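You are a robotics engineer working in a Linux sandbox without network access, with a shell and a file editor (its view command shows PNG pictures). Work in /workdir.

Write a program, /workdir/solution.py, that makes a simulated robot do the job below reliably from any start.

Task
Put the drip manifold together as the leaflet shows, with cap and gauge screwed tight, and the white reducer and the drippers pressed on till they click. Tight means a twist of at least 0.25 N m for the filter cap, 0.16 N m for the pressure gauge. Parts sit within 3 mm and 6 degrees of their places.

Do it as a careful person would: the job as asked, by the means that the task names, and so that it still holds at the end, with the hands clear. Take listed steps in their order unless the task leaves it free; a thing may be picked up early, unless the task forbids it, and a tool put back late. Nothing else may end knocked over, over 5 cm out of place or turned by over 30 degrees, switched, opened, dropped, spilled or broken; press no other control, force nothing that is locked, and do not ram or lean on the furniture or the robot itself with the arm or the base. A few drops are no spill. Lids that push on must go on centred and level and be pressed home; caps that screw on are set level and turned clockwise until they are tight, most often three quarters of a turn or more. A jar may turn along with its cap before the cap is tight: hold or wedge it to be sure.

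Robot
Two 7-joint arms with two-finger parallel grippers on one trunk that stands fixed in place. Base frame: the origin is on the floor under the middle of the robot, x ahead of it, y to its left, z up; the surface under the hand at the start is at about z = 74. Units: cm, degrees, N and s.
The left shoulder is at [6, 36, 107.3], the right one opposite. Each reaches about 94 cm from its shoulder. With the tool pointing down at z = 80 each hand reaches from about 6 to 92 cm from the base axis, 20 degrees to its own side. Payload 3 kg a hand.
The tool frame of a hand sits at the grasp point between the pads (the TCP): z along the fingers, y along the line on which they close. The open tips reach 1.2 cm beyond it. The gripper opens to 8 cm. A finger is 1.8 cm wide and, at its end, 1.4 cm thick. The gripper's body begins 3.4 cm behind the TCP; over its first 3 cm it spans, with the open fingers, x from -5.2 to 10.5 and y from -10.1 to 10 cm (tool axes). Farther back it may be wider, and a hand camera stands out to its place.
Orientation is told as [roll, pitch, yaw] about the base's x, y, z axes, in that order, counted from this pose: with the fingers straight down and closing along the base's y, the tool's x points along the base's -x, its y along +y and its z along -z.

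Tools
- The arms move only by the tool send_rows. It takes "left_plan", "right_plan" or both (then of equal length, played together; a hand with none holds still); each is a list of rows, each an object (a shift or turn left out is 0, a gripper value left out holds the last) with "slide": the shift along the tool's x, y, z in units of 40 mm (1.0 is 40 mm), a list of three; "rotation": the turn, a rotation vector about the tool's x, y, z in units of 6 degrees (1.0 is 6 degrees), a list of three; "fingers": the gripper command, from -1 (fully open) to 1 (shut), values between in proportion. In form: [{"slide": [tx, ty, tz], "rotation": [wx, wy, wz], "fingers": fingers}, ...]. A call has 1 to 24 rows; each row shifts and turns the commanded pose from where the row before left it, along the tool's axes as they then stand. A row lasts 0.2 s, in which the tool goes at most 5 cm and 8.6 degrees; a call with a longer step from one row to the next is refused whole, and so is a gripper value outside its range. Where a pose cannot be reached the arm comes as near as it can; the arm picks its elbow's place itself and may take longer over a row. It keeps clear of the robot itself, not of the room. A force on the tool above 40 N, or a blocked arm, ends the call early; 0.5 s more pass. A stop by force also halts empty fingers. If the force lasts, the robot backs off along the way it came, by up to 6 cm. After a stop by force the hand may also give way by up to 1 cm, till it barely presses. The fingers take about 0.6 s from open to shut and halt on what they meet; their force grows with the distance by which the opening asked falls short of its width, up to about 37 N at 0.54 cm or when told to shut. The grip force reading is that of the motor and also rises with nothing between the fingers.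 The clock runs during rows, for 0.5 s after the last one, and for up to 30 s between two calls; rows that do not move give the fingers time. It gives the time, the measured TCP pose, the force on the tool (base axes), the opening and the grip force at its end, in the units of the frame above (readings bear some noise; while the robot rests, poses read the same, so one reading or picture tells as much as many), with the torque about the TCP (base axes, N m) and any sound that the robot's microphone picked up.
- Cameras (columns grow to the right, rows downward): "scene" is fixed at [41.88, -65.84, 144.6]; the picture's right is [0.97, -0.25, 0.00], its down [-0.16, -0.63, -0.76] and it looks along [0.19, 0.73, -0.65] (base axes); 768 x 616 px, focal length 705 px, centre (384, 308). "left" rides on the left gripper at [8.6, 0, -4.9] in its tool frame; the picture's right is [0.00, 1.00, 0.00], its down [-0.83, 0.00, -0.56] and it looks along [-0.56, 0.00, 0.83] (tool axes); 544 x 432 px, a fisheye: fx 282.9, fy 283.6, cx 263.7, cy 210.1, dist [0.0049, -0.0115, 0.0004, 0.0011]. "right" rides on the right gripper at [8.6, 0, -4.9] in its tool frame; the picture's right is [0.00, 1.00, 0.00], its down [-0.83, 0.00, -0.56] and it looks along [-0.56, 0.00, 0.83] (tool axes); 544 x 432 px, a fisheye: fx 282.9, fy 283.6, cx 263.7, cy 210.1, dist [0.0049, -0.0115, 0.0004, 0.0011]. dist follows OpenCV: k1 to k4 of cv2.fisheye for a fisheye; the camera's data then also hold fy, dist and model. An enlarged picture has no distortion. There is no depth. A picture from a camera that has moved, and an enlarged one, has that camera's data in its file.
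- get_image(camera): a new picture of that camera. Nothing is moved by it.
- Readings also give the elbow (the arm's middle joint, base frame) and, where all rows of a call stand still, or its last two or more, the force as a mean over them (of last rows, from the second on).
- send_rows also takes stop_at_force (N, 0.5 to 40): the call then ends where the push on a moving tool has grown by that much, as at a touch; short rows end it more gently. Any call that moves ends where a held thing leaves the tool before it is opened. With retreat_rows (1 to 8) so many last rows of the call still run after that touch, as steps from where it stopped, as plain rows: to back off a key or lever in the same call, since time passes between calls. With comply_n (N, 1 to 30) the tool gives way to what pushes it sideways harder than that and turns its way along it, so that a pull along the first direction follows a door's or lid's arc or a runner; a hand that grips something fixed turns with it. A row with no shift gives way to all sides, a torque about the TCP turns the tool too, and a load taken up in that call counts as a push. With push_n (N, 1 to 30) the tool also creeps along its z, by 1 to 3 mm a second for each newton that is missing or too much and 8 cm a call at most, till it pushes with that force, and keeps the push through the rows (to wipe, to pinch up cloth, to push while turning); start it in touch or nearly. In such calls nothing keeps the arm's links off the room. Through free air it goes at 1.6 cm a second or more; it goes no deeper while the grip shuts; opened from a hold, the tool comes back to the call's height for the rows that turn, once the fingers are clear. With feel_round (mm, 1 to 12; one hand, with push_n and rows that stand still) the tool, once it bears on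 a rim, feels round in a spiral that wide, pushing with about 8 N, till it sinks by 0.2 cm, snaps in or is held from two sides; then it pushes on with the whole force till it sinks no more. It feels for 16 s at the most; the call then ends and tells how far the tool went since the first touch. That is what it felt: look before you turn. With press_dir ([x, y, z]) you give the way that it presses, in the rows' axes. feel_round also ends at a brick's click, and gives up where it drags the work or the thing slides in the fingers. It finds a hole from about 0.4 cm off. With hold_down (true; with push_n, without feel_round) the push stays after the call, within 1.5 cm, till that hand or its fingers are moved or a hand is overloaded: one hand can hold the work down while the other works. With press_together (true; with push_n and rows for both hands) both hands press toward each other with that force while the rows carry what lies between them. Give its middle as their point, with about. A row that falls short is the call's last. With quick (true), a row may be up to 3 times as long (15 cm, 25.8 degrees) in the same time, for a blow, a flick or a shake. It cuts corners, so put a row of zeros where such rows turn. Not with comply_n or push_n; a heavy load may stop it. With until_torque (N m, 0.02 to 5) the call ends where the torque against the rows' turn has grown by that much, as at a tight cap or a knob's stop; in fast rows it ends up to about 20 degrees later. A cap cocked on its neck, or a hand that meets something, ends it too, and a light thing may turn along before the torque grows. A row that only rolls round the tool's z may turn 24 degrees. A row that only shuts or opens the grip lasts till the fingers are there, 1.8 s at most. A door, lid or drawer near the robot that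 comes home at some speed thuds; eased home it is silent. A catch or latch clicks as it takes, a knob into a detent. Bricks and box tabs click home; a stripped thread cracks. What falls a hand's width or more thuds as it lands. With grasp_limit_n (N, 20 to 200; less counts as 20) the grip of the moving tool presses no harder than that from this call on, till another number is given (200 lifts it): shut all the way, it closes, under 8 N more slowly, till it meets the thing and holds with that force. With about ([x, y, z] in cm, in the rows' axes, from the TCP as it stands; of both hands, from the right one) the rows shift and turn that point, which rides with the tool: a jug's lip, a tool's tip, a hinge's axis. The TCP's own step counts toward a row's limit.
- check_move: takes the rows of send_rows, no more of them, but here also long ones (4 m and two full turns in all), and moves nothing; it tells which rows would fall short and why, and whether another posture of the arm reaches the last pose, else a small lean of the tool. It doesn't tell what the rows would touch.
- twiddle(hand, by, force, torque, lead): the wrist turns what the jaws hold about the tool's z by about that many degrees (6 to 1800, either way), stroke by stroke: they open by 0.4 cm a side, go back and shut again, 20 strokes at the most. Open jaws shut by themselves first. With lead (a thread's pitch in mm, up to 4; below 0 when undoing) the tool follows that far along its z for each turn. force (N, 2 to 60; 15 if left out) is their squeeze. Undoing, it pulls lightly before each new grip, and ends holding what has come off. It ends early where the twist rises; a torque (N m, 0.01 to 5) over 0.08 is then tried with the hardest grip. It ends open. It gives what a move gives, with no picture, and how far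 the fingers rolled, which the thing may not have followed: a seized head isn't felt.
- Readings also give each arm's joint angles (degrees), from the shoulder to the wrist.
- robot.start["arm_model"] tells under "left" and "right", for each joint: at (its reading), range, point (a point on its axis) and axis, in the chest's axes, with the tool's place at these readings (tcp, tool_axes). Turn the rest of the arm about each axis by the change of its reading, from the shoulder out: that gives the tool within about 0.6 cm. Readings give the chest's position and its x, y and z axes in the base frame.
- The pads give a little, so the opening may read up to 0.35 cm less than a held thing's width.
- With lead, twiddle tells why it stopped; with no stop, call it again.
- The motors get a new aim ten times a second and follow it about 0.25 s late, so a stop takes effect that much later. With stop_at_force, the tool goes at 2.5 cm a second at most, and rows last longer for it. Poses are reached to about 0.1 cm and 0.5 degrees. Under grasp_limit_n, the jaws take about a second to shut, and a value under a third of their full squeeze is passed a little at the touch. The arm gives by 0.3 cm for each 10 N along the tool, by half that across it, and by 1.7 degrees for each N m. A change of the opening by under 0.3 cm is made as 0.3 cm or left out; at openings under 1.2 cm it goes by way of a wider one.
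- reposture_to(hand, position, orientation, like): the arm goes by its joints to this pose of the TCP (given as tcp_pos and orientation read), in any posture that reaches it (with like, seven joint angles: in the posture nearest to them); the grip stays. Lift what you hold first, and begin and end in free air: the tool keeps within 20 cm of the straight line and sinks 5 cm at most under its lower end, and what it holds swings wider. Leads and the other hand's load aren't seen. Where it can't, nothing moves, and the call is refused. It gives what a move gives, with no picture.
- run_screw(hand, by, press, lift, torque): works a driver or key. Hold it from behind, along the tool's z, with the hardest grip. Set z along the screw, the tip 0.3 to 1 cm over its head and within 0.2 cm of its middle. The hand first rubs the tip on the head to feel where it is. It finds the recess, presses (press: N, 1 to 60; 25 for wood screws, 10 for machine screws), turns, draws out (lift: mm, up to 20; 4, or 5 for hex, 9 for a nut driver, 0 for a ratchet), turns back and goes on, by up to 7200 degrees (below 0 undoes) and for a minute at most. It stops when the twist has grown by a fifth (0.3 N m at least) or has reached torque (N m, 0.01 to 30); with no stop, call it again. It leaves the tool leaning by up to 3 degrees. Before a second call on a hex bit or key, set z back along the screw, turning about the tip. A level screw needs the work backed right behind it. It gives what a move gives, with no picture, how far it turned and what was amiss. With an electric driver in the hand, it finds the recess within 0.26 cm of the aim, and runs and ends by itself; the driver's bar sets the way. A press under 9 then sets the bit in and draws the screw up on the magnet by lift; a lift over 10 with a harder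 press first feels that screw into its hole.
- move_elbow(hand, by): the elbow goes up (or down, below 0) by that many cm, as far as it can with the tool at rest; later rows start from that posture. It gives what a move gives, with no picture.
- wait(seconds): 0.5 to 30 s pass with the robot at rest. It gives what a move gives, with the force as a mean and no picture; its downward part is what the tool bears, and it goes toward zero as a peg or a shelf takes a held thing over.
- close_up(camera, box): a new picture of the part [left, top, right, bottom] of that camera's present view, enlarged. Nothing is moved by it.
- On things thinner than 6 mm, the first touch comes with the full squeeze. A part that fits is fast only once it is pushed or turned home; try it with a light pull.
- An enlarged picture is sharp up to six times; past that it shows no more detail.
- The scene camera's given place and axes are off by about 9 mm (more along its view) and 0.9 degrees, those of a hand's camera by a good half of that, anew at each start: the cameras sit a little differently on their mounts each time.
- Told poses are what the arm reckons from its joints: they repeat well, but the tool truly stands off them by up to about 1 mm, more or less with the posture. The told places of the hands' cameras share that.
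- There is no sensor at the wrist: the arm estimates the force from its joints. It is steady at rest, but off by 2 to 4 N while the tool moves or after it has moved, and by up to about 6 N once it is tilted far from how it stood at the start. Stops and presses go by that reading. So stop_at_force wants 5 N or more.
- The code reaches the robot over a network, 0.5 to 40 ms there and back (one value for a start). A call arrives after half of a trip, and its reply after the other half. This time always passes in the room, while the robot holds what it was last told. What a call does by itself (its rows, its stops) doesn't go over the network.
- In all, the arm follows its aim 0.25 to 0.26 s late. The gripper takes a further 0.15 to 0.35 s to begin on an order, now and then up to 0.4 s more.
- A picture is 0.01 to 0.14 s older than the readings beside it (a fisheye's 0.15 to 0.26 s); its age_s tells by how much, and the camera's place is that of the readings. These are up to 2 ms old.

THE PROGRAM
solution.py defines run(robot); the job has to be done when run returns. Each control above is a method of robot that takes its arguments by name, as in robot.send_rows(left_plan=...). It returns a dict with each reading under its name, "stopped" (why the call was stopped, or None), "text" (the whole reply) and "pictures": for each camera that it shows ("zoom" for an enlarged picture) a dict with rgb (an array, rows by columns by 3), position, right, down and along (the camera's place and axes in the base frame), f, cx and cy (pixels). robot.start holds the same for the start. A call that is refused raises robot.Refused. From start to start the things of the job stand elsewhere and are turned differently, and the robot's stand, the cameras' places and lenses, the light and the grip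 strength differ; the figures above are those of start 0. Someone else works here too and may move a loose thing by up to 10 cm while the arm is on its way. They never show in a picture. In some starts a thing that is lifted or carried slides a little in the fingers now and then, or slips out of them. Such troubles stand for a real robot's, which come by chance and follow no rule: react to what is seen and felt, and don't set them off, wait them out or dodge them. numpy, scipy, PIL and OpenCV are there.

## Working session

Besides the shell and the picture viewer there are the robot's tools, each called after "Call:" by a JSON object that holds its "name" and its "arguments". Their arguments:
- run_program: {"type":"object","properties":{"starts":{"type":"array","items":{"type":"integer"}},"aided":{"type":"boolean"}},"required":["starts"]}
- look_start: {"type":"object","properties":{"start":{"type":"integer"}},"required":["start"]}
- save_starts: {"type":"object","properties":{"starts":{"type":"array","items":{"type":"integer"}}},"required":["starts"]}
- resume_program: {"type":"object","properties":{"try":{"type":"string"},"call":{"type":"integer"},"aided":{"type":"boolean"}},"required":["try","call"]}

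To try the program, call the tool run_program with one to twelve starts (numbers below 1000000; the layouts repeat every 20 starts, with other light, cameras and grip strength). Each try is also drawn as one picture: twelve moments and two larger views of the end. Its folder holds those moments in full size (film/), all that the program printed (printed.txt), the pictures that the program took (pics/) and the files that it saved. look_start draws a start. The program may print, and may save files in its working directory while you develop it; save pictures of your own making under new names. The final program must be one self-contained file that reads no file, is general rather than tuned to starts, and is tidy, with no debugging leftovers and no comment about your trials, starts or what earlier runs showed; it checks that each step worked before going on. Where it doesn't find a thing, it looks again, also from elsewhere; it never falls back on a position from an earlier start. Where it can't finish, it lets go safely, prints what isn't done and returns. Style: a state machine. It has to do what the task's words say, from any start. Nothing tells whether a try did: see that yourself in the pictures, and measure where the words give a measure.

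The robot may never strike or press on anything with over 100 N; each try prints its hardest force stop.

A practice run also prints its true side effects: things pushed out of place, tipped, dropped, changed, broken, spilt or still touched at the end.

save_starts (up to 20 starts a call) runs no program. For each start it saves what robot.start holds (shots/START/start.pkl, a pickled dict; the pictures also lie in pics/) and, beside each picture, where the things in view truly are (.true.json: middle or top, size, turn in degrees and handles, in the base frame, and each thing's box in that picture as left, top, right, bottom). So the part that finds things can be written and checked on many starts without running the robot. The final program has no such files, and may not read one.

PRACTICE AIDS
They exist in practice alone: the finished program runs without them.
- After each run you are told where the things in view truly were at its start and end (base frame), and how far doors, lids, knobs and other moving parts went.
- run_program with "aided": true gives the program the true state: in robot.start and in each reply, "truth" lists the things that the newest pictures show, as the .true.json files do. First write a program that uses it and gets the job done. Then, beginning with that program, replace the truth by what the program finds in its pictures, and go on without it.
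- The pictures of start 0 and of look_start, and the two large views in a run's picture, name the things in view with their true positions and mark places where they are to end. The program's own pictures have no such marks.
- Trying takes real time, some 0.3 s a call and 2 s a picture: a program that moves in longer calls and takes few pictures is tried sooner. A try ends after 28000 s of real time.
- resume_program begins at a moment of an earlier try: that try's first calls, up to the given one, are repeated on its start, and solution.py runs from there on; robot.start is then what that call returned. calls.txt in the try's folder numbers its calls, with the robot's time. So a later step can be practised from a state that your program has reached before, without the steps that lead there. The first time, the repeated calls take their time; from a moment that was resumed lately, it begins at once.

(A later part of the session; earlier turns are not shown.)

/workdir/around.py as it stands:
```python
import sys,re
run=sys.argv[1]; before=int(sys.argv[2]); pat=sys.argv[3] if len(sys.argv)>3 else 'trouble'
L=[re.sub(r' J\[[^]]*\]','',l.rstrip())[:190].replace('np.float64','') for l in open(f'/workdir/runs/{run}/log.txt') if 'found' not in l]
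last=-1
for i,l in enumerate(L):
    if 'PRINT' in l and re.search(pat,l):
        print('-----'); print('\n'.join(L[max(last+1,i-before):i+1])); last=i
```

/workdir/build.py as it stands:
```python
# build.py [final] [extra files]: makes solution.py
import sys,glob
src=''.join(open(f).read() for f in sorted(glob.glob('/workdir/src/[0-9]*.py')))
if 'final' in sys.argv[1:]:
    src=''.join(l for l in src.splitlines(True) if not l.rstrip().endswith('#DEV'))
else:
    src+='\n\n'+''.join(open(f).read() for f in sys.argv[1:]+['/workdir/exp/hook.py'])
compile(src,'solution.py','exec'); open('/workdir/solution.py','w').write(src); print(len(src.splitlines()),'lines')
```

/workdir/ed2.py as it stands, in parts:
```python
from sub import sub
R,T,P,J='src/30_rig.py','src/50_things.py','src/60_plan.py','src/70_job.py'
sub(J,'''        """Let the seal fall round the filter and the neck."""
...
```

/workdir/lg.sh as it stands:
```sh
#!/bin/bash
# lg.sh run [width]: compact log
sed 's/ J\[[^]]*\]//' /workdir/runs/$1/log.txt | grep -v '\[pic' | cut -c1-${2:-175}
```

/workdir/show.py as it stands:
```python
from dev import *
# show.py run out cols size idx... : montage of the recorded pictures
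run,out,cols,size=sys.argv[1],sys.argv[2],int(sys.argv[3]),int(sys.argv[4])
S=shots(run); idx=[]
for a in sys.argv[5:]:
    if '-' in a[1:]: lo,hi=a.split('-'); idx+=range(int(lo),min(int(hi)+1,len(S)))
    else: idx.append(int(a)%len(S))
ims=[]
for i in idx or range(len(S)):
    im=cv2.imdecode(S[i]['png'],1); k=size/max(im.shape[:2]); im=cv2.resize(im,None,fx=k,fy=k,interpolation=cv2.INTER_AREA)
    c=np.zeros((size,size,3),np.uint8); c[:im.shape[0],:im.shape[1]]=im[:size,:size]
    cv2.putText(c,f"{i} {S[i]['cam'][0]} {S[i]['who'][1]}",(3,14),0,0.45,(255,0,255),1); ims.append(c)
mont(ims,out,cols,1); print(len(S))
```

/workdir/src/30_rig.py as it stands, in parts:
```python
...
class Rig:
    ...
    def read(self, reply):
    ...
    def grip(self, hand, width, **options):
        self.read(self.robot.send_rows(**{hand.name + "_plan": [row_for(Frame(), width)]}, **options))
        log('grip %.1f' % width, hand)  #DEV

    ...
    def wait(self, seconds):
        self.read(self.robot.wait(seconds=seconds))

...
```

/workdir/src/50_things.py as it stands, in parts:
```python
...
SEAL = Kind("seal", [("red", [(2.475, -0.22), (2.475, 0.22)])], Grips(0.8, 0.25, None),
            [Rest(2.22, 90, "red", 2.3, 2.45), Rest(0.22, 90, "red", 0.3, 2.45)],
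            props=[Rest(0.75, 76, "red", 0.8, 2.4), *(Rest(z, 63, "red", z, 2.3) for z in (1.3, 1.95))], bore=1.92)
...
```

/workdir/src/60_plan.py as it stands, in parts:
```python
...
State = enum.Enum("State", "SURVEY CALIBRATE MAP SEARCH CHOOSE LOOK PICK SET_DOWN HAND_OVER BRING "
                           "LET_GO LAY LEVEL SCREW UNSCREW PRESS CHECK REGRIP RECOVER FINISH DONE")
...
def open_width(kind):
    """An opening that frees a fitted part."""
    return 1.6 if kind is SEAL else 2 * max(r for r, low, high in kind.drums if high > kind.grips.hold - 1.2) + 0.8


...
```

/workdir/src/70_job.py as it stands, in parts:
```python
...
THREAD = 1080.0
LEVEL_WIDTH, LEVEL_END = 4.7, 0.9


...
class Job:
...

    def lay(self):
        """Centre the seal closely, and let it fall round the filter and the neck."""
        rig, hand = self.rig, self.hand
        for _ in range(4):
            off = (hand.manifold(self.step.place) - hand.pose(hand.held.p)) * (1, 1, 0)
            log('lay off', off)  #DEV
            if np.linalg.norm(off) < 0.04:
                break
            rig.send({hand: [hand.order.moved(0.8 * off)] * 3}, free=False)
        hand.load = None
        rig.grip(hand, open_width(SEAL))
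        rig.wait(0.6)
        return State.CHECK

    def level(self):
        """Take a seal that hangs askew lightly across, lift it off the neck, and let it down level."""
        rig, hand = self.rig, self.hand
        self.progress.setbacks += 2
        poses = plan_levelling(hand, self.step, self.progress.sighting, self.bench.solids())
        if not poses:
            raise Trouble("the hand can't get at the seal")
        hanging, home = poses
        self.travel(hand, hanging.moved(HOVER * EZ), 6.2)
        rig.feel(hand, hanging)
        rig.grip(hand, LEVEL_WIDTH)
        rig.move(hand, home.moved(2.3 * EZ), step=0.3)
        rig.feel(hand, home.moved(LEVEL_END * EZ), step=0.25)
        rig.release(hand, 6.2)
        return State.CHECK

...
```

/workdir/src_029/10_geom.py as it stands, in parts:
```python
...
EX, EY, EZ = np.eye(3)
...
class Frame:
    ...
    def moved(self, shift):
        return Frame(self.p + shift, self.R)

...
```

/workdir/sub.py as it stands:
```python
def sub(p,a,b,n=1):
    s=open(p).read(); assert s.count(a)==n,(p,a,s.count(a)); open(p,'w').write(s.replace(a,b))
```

```bash
cd /workdir && grep -h "lay off" runs/030_start*/log.txt; python3 - <<'EOF'
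from sub import sub
J='src/70_job.py'
sub(J,'LEVEL_WIDTH, LEVEL_END = 4.7, 0.9\n','')
sub(J,'rig.grip(hand, LEVEL_WIDTH)','rig.grip(hand, 4.7)')
sub(J,'home.moved(LEVEL_END * EZ)','home.moved(0.9 * EZ)')
EOF
export OMP_NUM_THREADS=1; python3 build.py; (timeout 280 python3 mock.py 6 2>&1 | tail -8) & (timeout 280 python3 mock.py 11 2>&1 | tail -8); wait
```

```text
 146.4 lay off [ 0.02 -0.03 -0.  ]
 148.5 lay off [-0.03 -0.03 -0.  ]
 149.6 lay off [ 0.01  0.08 -0.  ]
 150.8 lay off [-0.03 -0.01 -0.  ]
 143.2 lay off [ 0.07  0.02 -0.  ]
 144.3 lay off [-0.06  0.02 -0.  ]
 145.4 lay off [-0.07  0.02 -0.  ]
 146.5 lay off [ 0.07 -0.09 -0.  ]
 146.6 lay off [-0.03  0.03 -0.  ]
 147.7 lay off [-0.03  0.05 -0.  ]
 148.8 lay off [-0.01 -0.05 -0.  ]
 149.9 lay off [-0.01 -0.04 -0.  ]
2079 lines
6 done 11 robot 783 calls 358 pics 84 cpu 11 fil:Bl1 sea:Sl0 sea:Bl0 cap:Bl2/t0n29 <the cap resists with 0.45 N m> gau:Bl4/t0n11 <the gauge resists with 0.45 N m> red:Hr5/t-8n1 red:Hr3 red:Hl1 gre:Hl1 gre:Sl2 gre:Hl1 yel:Hr5/t-8n1 yel:Hl6/t-8n1 <The manifold is put together.> {'CHECK:hand hits': 1}
11 done 11 robot 805 calls 365 pics 84 cpu 33 yel:Sr6 fil:Bl1 sea:Sl0 sea:Bl0 cap:Bl2/t0n29 <the cap resists with 0.45 N m> gau:Br4/t0n10 <the gauge resists with 0.45 N m> red:Hl2 red:Hl2 red:Hr1 gre:Hr6/t-8n1 gre:Hr7/t-8n1 yel:Hl1 yel:Hr3 <The manifold is put together.> {'CHECK:hand hits': 1}
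```

```bash
cd /workdir && python3 - <<'EOF'
J='src/70_job.py'
s=open(J).read(); a=s.index('    def lay('); b=s.index('    def level(')
s=s[:a]+'''    def lay(self):
        """Let the seal fall round the filter and the neck."""
        self.hand.load = None
        self.rig.grip(self.hand, open_width(SEAL))
        self.rig.wait(0.6)
        return State.CHECK

'''+s[b:]
open(J,'w').write(s)
EOF
python3 build.py
```

```text
2072 lines
```

Call:
{"name": "run_program", "arguments": {"starts": [306,311,316,317]}}

```text
start 306: the program ran to its end; ended at 841 s after 458 calls; force stops 0; side effects: none; picture: runs/031_start306/film.png
truly, at the start (base frame, cm): mesh filter middle [77.8, 41.2, 77.0], turned 71.0 degrees; rubber seal middle [63.0, 32.2, 76.2], turned -90.0 degrees; filter cap middle [53.1, 21.6, 75.9], turned -172.0 degrees; pressure gauge middle [51.8, 46.6, 75.6], turned 114.0 degrees; pressure reducer middle [57.9, 13.7, 75.5], turned -93.0 degrees; dripper middle [65.8, 18.0, 75.0], turned 87.0 degrees; dripper middle [76.7, -36.1, 75.0], turned 166.0 degrees; dripper middle [61.5, -3.5, 75.0], turned -97.0 degrees; dripper middle [47.2, -7.2, 75.0], turned 122.0 degrees; dripper middle [58.7, -28.1, 75.0], turned -122.0 degrees; dripper middle [63.8, -11.9, 75.0], turned -31.0 degrees
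truly, at the end (base frame, cm): rubber seal middle [74.1, 12.0, 80.6], turned -117.0 degrees; filter cap middle [74.0, 12.0, 82.8], turned -106.0 degrees; pressure gauge middle [74.0, 5.8, 81.0], turned 75.0 degrees; dripper middle [71.8, -3.8, 80.6], turned 41.0 degrees; dripper middle [76.2, 0.4, 80.6], turned -42.0 degrees; dripper middle [71.8, 0.4, 80.6], turned 33.0 degrees; dripper middle [76.2, -8.0, 80.6], turned 50.0 degrees; dripper middle [76.2, -3.8, 80.6], turned -95.0 degrees; dripper middle [71.8, -8.0, 80.6], turned 20.0 degrees
261 the cap resists with 0.41 N m
400 the gauge resists with 0.24 N m
841 The manifold is put together.
robot 841 s, real 2009 s, cpu 40 s, 88 pics

start 311: the program ran to its end; ended at 943 s after 488 calls; force stops 2, the hardest at 40 N; side effects: none; picture: runs/031_start311/film.png
truly, at the start (base frame, cm): mesh filter middle [48.8, 32.7, 77.0], turned 62.0 degrees; rubber seal middle [58.0, 27.2, 76.2], turned -90.0 degrees; filter cap middle [57.3, 11.7, 75.9], turned -158.0 degrees; pressure gauge middle [58.1, 3.3, 75.6], turned -160.0 degrees; pressure reducer middle [74.2, 32.7, 75.5], turned 114.0 degrees; dripper middle [53.6, -5.8, 75.0], turned 145.0 degrees; dripper middle [47.4, -6.0, 75.0], turned -172.0 degrees; dripper middle [84.5, -33.7, 75.0], turned -42.0 degrees; dripper middle [52.9, -13.0, 75.0], turned -74.0 degrees; dripper middle [75.2, -31.0, 75.0], turned 30.0 degrees; dripper middle [75.7, -7.3, 75.0], turned 33.0 degrees
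truly, at the end (base frame, cm): rubber seal middle [69.0, 7.0, 80.6], turned -135.0 degrees; filter cap middle [69.0, 7.0, 82.8], turned -128.0 degrees; pressure gauge middle [69.0, 0.8, 81.0], turned 157.0 degrees; pressure reducer middle [69.0, 13.0, 82.5], turned -37.0 degrees; dripper middle [71.2, -4.6, 80.6], turned 72.0 degrees; dripper middle [66.8, -8.8, 80.6], turned 40.0 degrees; dripper middle [66.8, -4.6, 80.6], turned -127.0 degrees; dripper middle [71.2, -13.0, 80.6], turned -52.0 degrees; dripper middle [71.2, -8.8, 80.6], turned 4.0 degrees; dripper middle [66.8, -13.0, 80.6], turned 48.0 degrees
91 trouble in PICK: the fingers missed the yellow dripper
291 the cap resists with 0.35 N m
440 the gauge resists with 0.33 N m
944 The manifold is put together.
robot 944 s, real 2229 s, cpu 88 s, 93 pics

start 316: the program ran to its end; ended at 893 s after 480 calls; force stops 0; side effects: none; picture: runs/031_start316/film.png
truly, at the start (base frame, cm): mesh filter middle [48.6, 28.5, 77.0], turned 99.0 degrees; rubber seal middle [58.0, 37.1, 76.2], turned -90.0 degrees; filter cap middle [73.1, 31.0, 75.9], turned 69.0 degrees; pressure gauge middle [58.8, 13.8, 75.6], turned 98.0 degrees; pressure reducer middle [43.1, 42.3, 75.5], turned 25.0 degrees; dripper middle [54.6, -5.1, 75.0], turned -122.0 degrees; dripper middle [45.9, 8.0, 75.0], turned -56.0 degrees; dripper middle [51.6, -14.9, 75.0], turned -49.0 degrees; dripper middle [75.5, -0.5, 75.0], turned 82.0 degrees; dripper middle [60.2, 4.0, 75.0], turned 174.0 degrees; dripper middle [68.8, -27.5, 75.0], turned -44.0 degrees
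truly, at the end (base frame, cm): rubber seal middle [69.0, 17.0, 80.6], turned -126.0 degrees; filter cap middle [69.0, 17.0, 82.8], turned 107.0 degrees; pressure gauge middle [69.0, 10.8, 81.0], turned 61.0 degrees; pressure reducer middle [69.0, 23.0, 82.5], turned -137.0 degrees; dripper middle [71.2, 5.4, 80.6], turned -66.0 degrees; dripper middle [66.8, 1.2, 80.6], turned -44.0 degrees; dripper middle [71.2, -3.0, 80.6], turned -28.0 degrees; dripper middle [66.8, 5.4, 80.6], turned 41.0 degrees; dripper middle [66.8, -3.0, 80.6], turned -84.0 degrees; dripper middle [71.2, 1.2, 80.6], turned -33.0 degrees
280 the cap resists with 0.39 N m
424 the gauge resists with 0.30 N m
893 The manifold is put together.
robot 893 s, real 2144 s, cpu 81 s, 92 pics

start 317: the program ran to its end; ended at 929 s after 508 calls; force stops 0; side effects: none; picture: runs/031_start317/film.png
truly, at the start (base frame, cm): mesh filter middle [58.4, 14.2, 77.0], turned 146.0 degrees; rubber seal middle [58.0, 37.2, 76.2], turned -90.0 degrees; filter cap middle [80.7, 41.1, 75.9], turned -25.0 degrees; pressure gauge middle [62.7, 45.7, 75.6], turned -165.0 degrees; pressure reducer middle [71.2, 30.9, 75.5], turned 84.0 degrees; dripper middle [53.5, 11.1, 75.0], turned 155.0 degrees; dripper middle [59.3, -20.8, 75.0], turned 78.0 degrees; dripper middle [45.3, -18.9, 75.0], turned -95.0 degrees; dripper middle [56.5, -14.7, 75.0], turned 79.0 degrees; dripper middle [58.0, -2.8, 75.0], turned -26.0 degrees; dripper middle [41.6, 7.8, 75.0], turned 173.0 degrees
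truly, at the end (base frame, cm): rubber seal middle [68.9, 17.1, 80.6], turned -119.0 degrees; filter cap middle [69.0, 17.0, 82.8], turned 40.0 degrees; pressure gauge middle [69.0, 10.8, 81.0], turned 149.0 degrees; pressure reducer middle [69.0, 23.0, 82.5], turned -136.0 degrees; dripper middle [71.2, 5.4, 80.6], turned 67.0 degrees; dripper middle [66.8, 1.2, 80.6], turned 57.0 degrees; dripper middle [71.2, -3.0, 80.6], turned -35.0 degrees; dripper middle [66.8, 5.4, 80.6], turned 38.0 degrees; dripper middle [71.2, 1.2, 80.6], turned -11.0 degrees; dripper middle [66.8, -3.0, 80.6], turned -54.0 degrees
286 the cap resists with 0.35 N m
422 the gauge resists with 0.34 N m
929 The manifold is put together.
robot 929 s, real 2285 s, cpu 46 s, 93 pics
```

View /workdir/runs/031_start306/film.png

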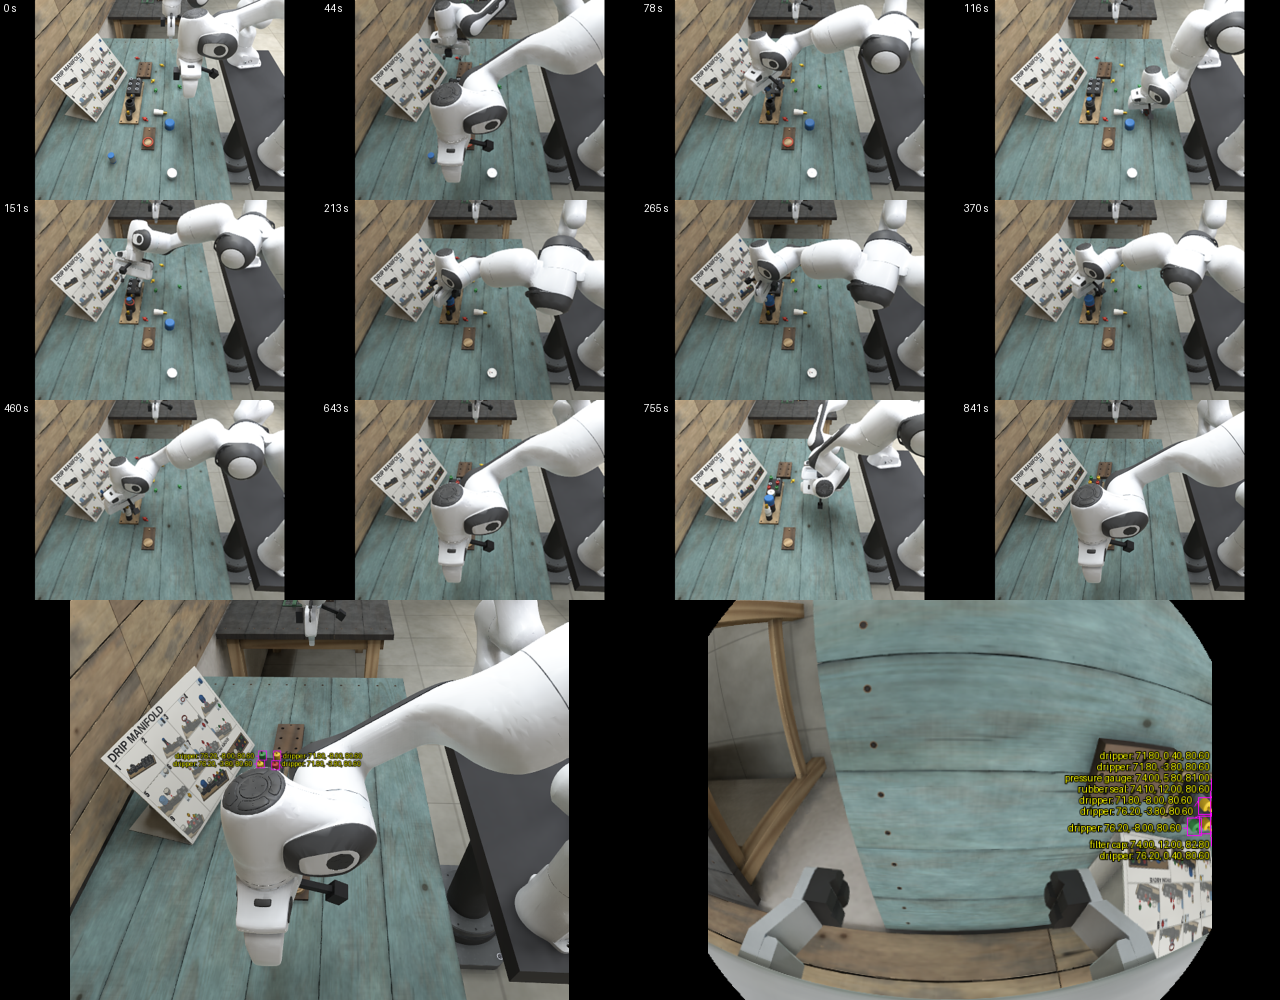

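```bash
cd /workdir && python3 around.py 031_start311 22; grep -h "passed its limit" runs/031*/log.txt | cut -c1-200; grep -h -A12 "== PRESS reducer" runs/031_start306/log.txt | cut -c1-150
```

```text
-----
   [pic 15 right zoom<calibrate<run]
  44.8 move R [ 68.52 -12.39  95.28] y83 t5 F[ 0.  -1.1  0.2] M[ 0.18 -0.14 -0.07] w7.99
   [pic 16 right zoom<calibrate<run]
   [pic 17 right look<calibrate<run]
  44.8 calibrated 18 2 [68.95 -8.67 73.95] [ 9.32  0.13 -5.62] 0.003
  44.8 == MAP filter
  44.8 == CHOOSE filter
  44.8 chosen yellow dripper SET_DOWN right c6.1 [75.85 -7.31 75.59] y1 t0 l0 w4.85 span3.68
  44.8 == LOOK filter
  78.0 move R [75.39 -6.97 87.01] y112 t15 F[-1.9  0.   1.2] M[-0.05 -0.33  0.21] w7.99
   [pic 18 right look<look<run]
   [pic 19 right zoom<sharpen<look]
  78.0 sharpen 1.00 [ 0.   -0.01 -0.02] turn 1.1 [75.64 -7.27 75.  ] [ 0.55 -0.84  0.  ]
  78.0 planned yellow dripper SET_DOWN right c6.6 [75.67 -7.26 75.4 ] y3 t0 l0 w5.12 span3.72
  78.0 == PICK filter
  83.3 move R [75.69 -7.27 78.91] y3 t-0 F[-1.4 -0.9  0.3] M[ 0.11 -0.23  0.12] w5.09
   [pic 20 right zoom<sharpen<pick]
  83.3 hidden
  84.5 move R [75.68 -7.27 78.26] y3 t-0 F[-1.9 -0.1 -0.7] M[-0.11 -0.15  0.22] w5.09
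  87.0 feel R [75.67 -7.23 75.46] y3 t-0 F[-0.7  0.5  2.2] M[-0.05 -0.15  0.2 ] w5.09 short 0.07
  89.1 grip 0.0 R [75.67 -7.23 75.46] y3 t-0 F[-0.7  0.6  2. ] M[-0.06 -0.15  0.2 ] w0.00
  91.0 grip 5.1 R [75.67 -7.23 75.46] y3 t-0 F[-0.8  0.4  2. ] M[-0.03 -0.16  0.2 ] w5.11
  91.0 PRINT trouble in PICK: the fingers missed the yellow dripper
 460.4 == PRESS reducer
 461.6 grip 0.0 L [74.   17.99 83.26] y-49 t-0 F[ 0.5 -1.1  5.4] M[0.2  0.02 0.16] w2.74 J[ 16  44  -1  90   1  46 -35]
   HEARD snap at 462.6
 462.6 press 0.7 height -0.02 L [74.05 17.92 83.13] y-49 t-0 F[-3.1  0.  15.4] M[0.18 0.16 0.13] w2.74 J[ 16  44  -1  89   1  46 -35] 
 464.8 grip 3.6 L [74.05 17.92 83.13] y-49 t-0 F[-0.7 -0.7 -0.1] M[ 0.1  -0.05  0.13] w3.62 J[ 16  44  -1  89   1  46 -35]
 464.8 == CHECK reducer
 467.1 move L [73.98 17.95 88.64] y-49 t-0 F[ 0.   1.  -1.9] M[-0.07  0.03  0.03] w3.62 J[ 16  39  -1  90   0  51 -35]  
   [pic 48 left zoom<check<run]
 467.1 check 1.02 [-0.    0.05  0.06] lean 0.7
 467.1 == CHOOSE red dripper
 467.1 chosen red dripper HAND_OVER right c3.0 [ 75.08 -35.76  75.4 ] y-14 t0 l0 w2.78 span0.78 seat left t0 c2.0 n1
 467.1 == LOOK red dripper
 470.9 move L [62.91 49.99 97.93] y-0 t-0 F[-1.  -2.3 -1.5] M[ 0.29 -0.11  0.09] w7.94 J[  2  13 -16 117   5  51 -17]  
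```

```bash
cd /workdir && ./lg.sh 031_start311 170 | sed -n '/PRINT trouble/,/== CHOOSE filter/p' | head -5;  ./lg.sh 031_start311 170 | awk '$1>91 && $1<150' | head -50; grep -n "stopped" runs/031_start311/log.txt | grep -v "changed by" | sed 's/ J\[[^]]*\]//' | cut -c1-200; head -c 1500 runs/031_start311/calls.txt
```

```text
  91.0 PRINT trouble in PICK: the fingers missed the yellow dripper
  91.0 == RECOVER filter
  96.9 move R [ 62.94 -49.97  98.02] y-0 t-0 F[0.2 0.1 0. ] M[0.02 0.15 0.14] w7.99  
  96.9 == CHOOSE filter
  96.9 move R [ 62.94 -49.97  98.02] y-0 t-0 F[0.2 0.1 0. ] M[0.02 0.15 0.14] w7.99  
  96.9 == CHOOSE filter
  96.9 chosen filter BRING left c0.8 [48.67 32.6  79.71] y-0 t0 l-0 w4.70 span2.70 seat left t0 c0.8 n1
  96.9 == LOOK filter
 100.3 move L [49.15 32.56 89.04] y-5 t15 F[1.3 0.5 0.7] M[0.02 0.12 0.05] w7.99  
 100.3   found seal 1.00 [58.02 27.18 76.22] [-0.  0.  1.]
 100.3   found filter 0.89 [48.73 32.68 77.01] [0. 0. 1.]
 100.3 sharpen 0.98 [ 0.05  0.01 -0.03] turn 0.1 [48.78 32.69 76.98] [-0.  0.  1.]
 100.3 planned filter BRING left c0.8 [48.77 32.69 79.68] y-0 t-0 l-0 w4.70 span2.70 seat left t0 c0.8 n1
 100.3 == PICK filter
 103.1 move L [48.71 32.68 83.18] y0 t-0 F[0.2 0.  1. ] M[ 0.19 -0.08  0.01] w4.70  
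 103.1 sharpen 0.98 [ 0.05  0.02 -0.  ] turn 0.0 [48.83 32.71 76.97] [-0.  0.  1.]
 104.3 move L [48.84 32.67 82.64] y0 t-0 F[ 0.1 -2.8  0.1] M[ 0.49 -0.03  0.07] w4.70  
 106.8 feel L [48.86 32.67 79.64] y0 t-0 F[ 0.5 -0.9  1.4] M[ 0.15 -0.02  0.03] w4.70 short 0.06 
 108.6 grip 0.0 L [48.85 32.65 79.64] y-0 t-0 F[ 0.8 -1.4  1.1] M[ 0.26 -0.02  0.02] w2.62
 110.7 move L [48.84 32.66 83.14] y-0 t-0 F[-0.8  1.3  0. ] M[-0.15 -0.18  0.  ] w2.62  
 110.7 == BRING filter
 114.1 move L [68.93  6.94 90.76] y-40 t0 F[-1.1  0.1  0.6] M[-0.1  -0.17  0.02] w2.62  
 114.1   in hand fits [0.93, 0.37, 0.93, 0.33, 0.93]
 114.1 in hand 0.96 [ 0.02  0.   -0.  ] turn 0.3 [0.04 0.01 2.66] [-0. -0. -1.]
 115.8 move L [68.99  6.99 88.29] y-40 t0 F[ 1.8 -1.3 -0.2] M[ 0.3  -0.04  0.04] w2.62  
 119.9 feel L [68.99  6.9  83.67] y-40 t0 F[-0.5 -0.9  2.2] M[ 0.28 -0.14  0.13] w2.62 short 0.38 stopped in row 18 (left hand): the force on the tool changed by as muc
 121.2 feel L [68.98  6.89 83.66] y-40 t-0 F[ 0.6 -0.8  1.9] M[ 0.29 -0.09  0.17] w2.62 short 0.37 stopped in row 3 (left hand): the force on the tool changed by as much
 121.2 bears at -0.03
 121.2 == LET_GO filter
 123.1 grip 3.5 L [68.98  6.89 83.66] y-40 t-0 F[ 0.6 -0.8  2. ] M[ 0.3  -0.09  0.17] w3.50
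 123.1 == CHECK filter
 125.2 move L [68.99  6.93 88.64] y-40 t-0 F[ 0.8 -0.8 -1.5] M[-0.04 -0.04  0.01] w3.50  
 125.2 check 1.03 [-0.01 -0.02  0.01] lean 0.4
 125.2 == CHOOSE seal
 125.2 chosen seal SET_DOWN left c0.1 [58.02 27.18 76.47] y-90 t0 l0 w6.95 span4.95 
 125.2 == LOOK seal
 129.3 move L [57.9  26.65 88.23] y-99 t15 F[ 0.9 -1.8 -0.3] M[ 0.16 -0.13  0.01] w7.99  
 129.3   found seal 1.00 [57.93 27.18 76.24] [0. 0. 1.]
 129.3   found reducer 1.00 [74.13 32.66 75.48] [ 0.92  0.39 -0.07]
 129.3   found cap 0.97 [57.25 11.53 75.94] [0. 0. 1.]
 129.3 sharpen 1.00 [0.04 0.   0.1 ] turn 0.0 [57.97 27.18 76.34] [0. 0. 1.]
 129.3 planned seal SET_DOWN left c0.0 [57.97 27.18 76.59] y-90 t0 l0 w6.95 span4.95 
 129.3 == PICK seal
 132.1 move L [57.91 27.14 80.09] y-90 t0 F[-0.4 -0.8  1.8] M[ 0.06 -0.11 -0.05] w6.89  
 132.1 sharpen 1.00 [-0.02  0.02 -0.03] turn 0.1 [57.95 27.21 76.31] [ 0. -0.  1.]
 133.3 move L [58.01 27.2  79.37] y-90 t-0 F[0.1 0.1 3. ] M[ 0.02 -0.01 -0.04] w6.89  
 135.8 feel L [57.97 27.2  76.42] y-90 t-0 F[ 0.7 -1.   0.4] M[ 0.1  -0.02  0.13] w6.89 short 0.06 
 137.4 grip 0.0 L [57.96 27.2  76.42] y-90 t-0 F[ 0.8 -0.8  0.2] M[ 0.08 -0.01  0.13] w4.92
 140.4 strip L [57.98 27.18 76.88] y-90 t-0 F[ 0.8 -0.2 -0.7] M[ 0.06 -0.05 -0.07] w4.92
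 143.4 strip L [57.96 27.2  77.2 ] y-90 t-0 F[ 0.8 -0.6 -1. ] M[ 0.03 -0.09 -0.07] w4.90
 147.6 strip L [58.01 27.22 77.85] y-90 t-0 F[ 0.9 -1.3  0. ] M[ 0.1  -0.06 -0.16] w2.28
 149.5 move L [57.96 27.14 79.89] y-90 t-0 F[ 0.2 -2.  -1. ] M[ 0.25 -0.24 -0.05] w2.28  
 149.5 == SET_DOWN seal
206: 280.9 stroke 249 total 1089 L [68.95  6.98 83.49] y-179 t0 F[-0.3  0.   1.8] M[ 0.26 -0.18 -0.2 ] w4.92 stopped in row 24 (left hand): the torque grew by the amount asked; th
1 2.6 s send_rows
2 2.6 s get_image
3 2.7 s get_image
4 5.6 s send_rows
5 5.7 s get_image
6 5.7 s get_image
7 8.5 s send_rows
8 8.5 s get_image
9 8.6 s get_image
10 11.1 s send_rows
11 20.2 s send_rows
12 20.2 s close_up
13 20.6 s get_image
14 24.1 s send_rows
15 24.2 s close_up
16 28.1 s send_rows
17 28.1 s close_up
18 28.5 s get_image
19 33.2 s send_rows
20 36.9 s send_rows
21 37.0 s close_up
22 37.3 s get_image
23 40.9 s send_rows
24 40.9 s close_up
25 44.8 s send_rows
26 44.9 s close_up
27 45.2 s get_image
28 78.0 s send_rows
29 78.0 s get_image
30 78.3 s close_up
31 83.3 s send_rows
32 83.3 s close_up
33 84.5 s send_rows
34 87.0 s send_rows
35 89.1 s send_rows
36 89.9 s send_rows
37 91.0 s send_rows
38 92.7 s send_rows
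39 96.9 s send_rows
40 100.3 s send_rows
41 100.3 s get_image
42 100.7 s close_up
43 103.1 s send_rows
44 103.1 s close_up
45 104.3 s send_rows
46 106.8 s send_rows
47 108.6 s send_rows
48 110.7 s send_rows
49 114.1 s send_rows
50 114.1 s close_up
51 115.8 s send_rows
52 119.9 s send_rows
53 121.2 s send_rows
54 121.9 s send_rows
55 123.1 s send_rows
56 125.2 s send_rows
57 125.2 s close_up
58 129.3 s send_rows
59 129.3 s get_image
60 129.7 s close_up
61 132.1 s send_rows
62 132.1 s close_up
63 133.3 s send_rows
64 135.8 s send_rows
65 137.4 s send_rows
66 139.2 s send_rows
67 140.4 s wait
68 142.2 s send_rows
69 143.4 s wait
70 146.3 s send_rows
71 147.6 s wait
72 149.5 s send_rows
73 152.3 s send_rows
74 154.3 s send_rows
75 155.2 s send_rows
76 156.0 s 
```

```bash
cd /workdir && ./lg.sh 031_start311 150 | grep "yellow" | head -40; python3 show.py 031_start311 v/a.png 3 400 18-20
```

```text
  44.8   found yellow dripper 1.00 [75.6  -7.33 75.09] [ 0.54 -0.84 -0.  ]
  44.8   found yellow dripper 0.99 [ 75.18 -30.97  75.11] [-0.49  0.87 -0.01]
  44.8 chosen yellow dripper SET_DOWN right c6.1 [75.85 -7.31 75.59] y1 t0 l0 w4.85 span3.68 
  78.0   found yellow dripper 1.00 [75.64 -7.26 75.01] [ 0.54 -0.84  0.02]
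  78.0 planned yellow dripper SET_DOWN right c6.6 [75.67 -7.26 75.4 ] y3 t0 l0 w5.12 span3.72 
  91.0 PRINT trouble in PICK: the fingers missed the yellow dripper
 695.6   found yellow dripper 1.00 [ 75.22 -30.92  74.99] [-0.49  0.87 -0.  ]
 749.5 == CHOOSE yellow dripper
 749.5 chosen yellow dripper HAND_OVER right c3.2 [ 76.07 -32.42  75.4 ] y120 t0 l0 w2.78 span0.78 seat left t0 c2.2 n1
 749.5 == LOOK yellow dripper
 763.3   found yellow dripper 1.00 [ 75.23 -30.92  74.99] [-0.5   0.87 -0.  ]
 763.3 planned yellow dripper HAND_OVER right c3.2 [ 76.08 -32.41  75.4 ] y120 t0 l0 w2.78 span0.78 seat left t0 c2.2 n1
 763.3 == PICK yellow dripper
 773.5 == HAND_OVER yellow dripper
 796.8 == BRING yellow dripper
 806.3 == PRESS yellow dripper
 811.9 == CHECK yellow dripper
 814.0 == CHOOSE yellow dripper
 814.0 chosen yellow dripper SET_DOWN right c12.2 [76.97 -8.6  75.69] y-29 t16 l3 w3.81 span1.89 
 814.0 == LOOK yellow dripper
 837.8   found yellow dripper 1.00 [80.26 -6.05 75.  ] [-0.37 -0.93  0.02]
 837.8 == CHOOSE yellow dripper
 837.8 chosen yellow dripper SET_DOWN right c6.3 [80.17 -6.06 75.57] y162 t19 l-1 w4.86 span3.92 
 837.8 == LOOK yellow dripper
 852.6   found yellow dripper 0.98 [80.26 -6.08 75.02] [-0.36 -0.93  0.04]
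 852.6 planned yellow dripper SET_DOWN right c6.5 [80.17 -6.09 75.57] y162 t19 l-1 w4.86 span3.92 
 852.6 == PICK yellow dripper
 862.5 == SET_DOWN yellow dripper
 879.0 == CHOOSE yellow dripper
 879.0 chosen yellow dripper HAND_OVER left c1.7 [51.57 -6.86 75.4 ] y30 t0 l0 w2.78 span0.78 seat right t0 c0.4 n1
 879.0 == LOOK yellow dripper
 887.7   found yellow dripper 1.00 [53.06 -6.13 75.04] [ 0.87  0.49 -0.02]
 887.7 planned yellow dripper HAND_OVER left c1.7 [51.56 -6.94 75.4 ] y30 t0 l0 w2.78 span0.78 seat right t0 c0.4 n1
 887.7 == PICK yellow dripper
 897.7 == HAND_OVER yellow dripper
 922.5 == BRING yellow dripper
 931.8 == PRESS yellow dripper
 935.9 == CHECK yellow dripper
93
```

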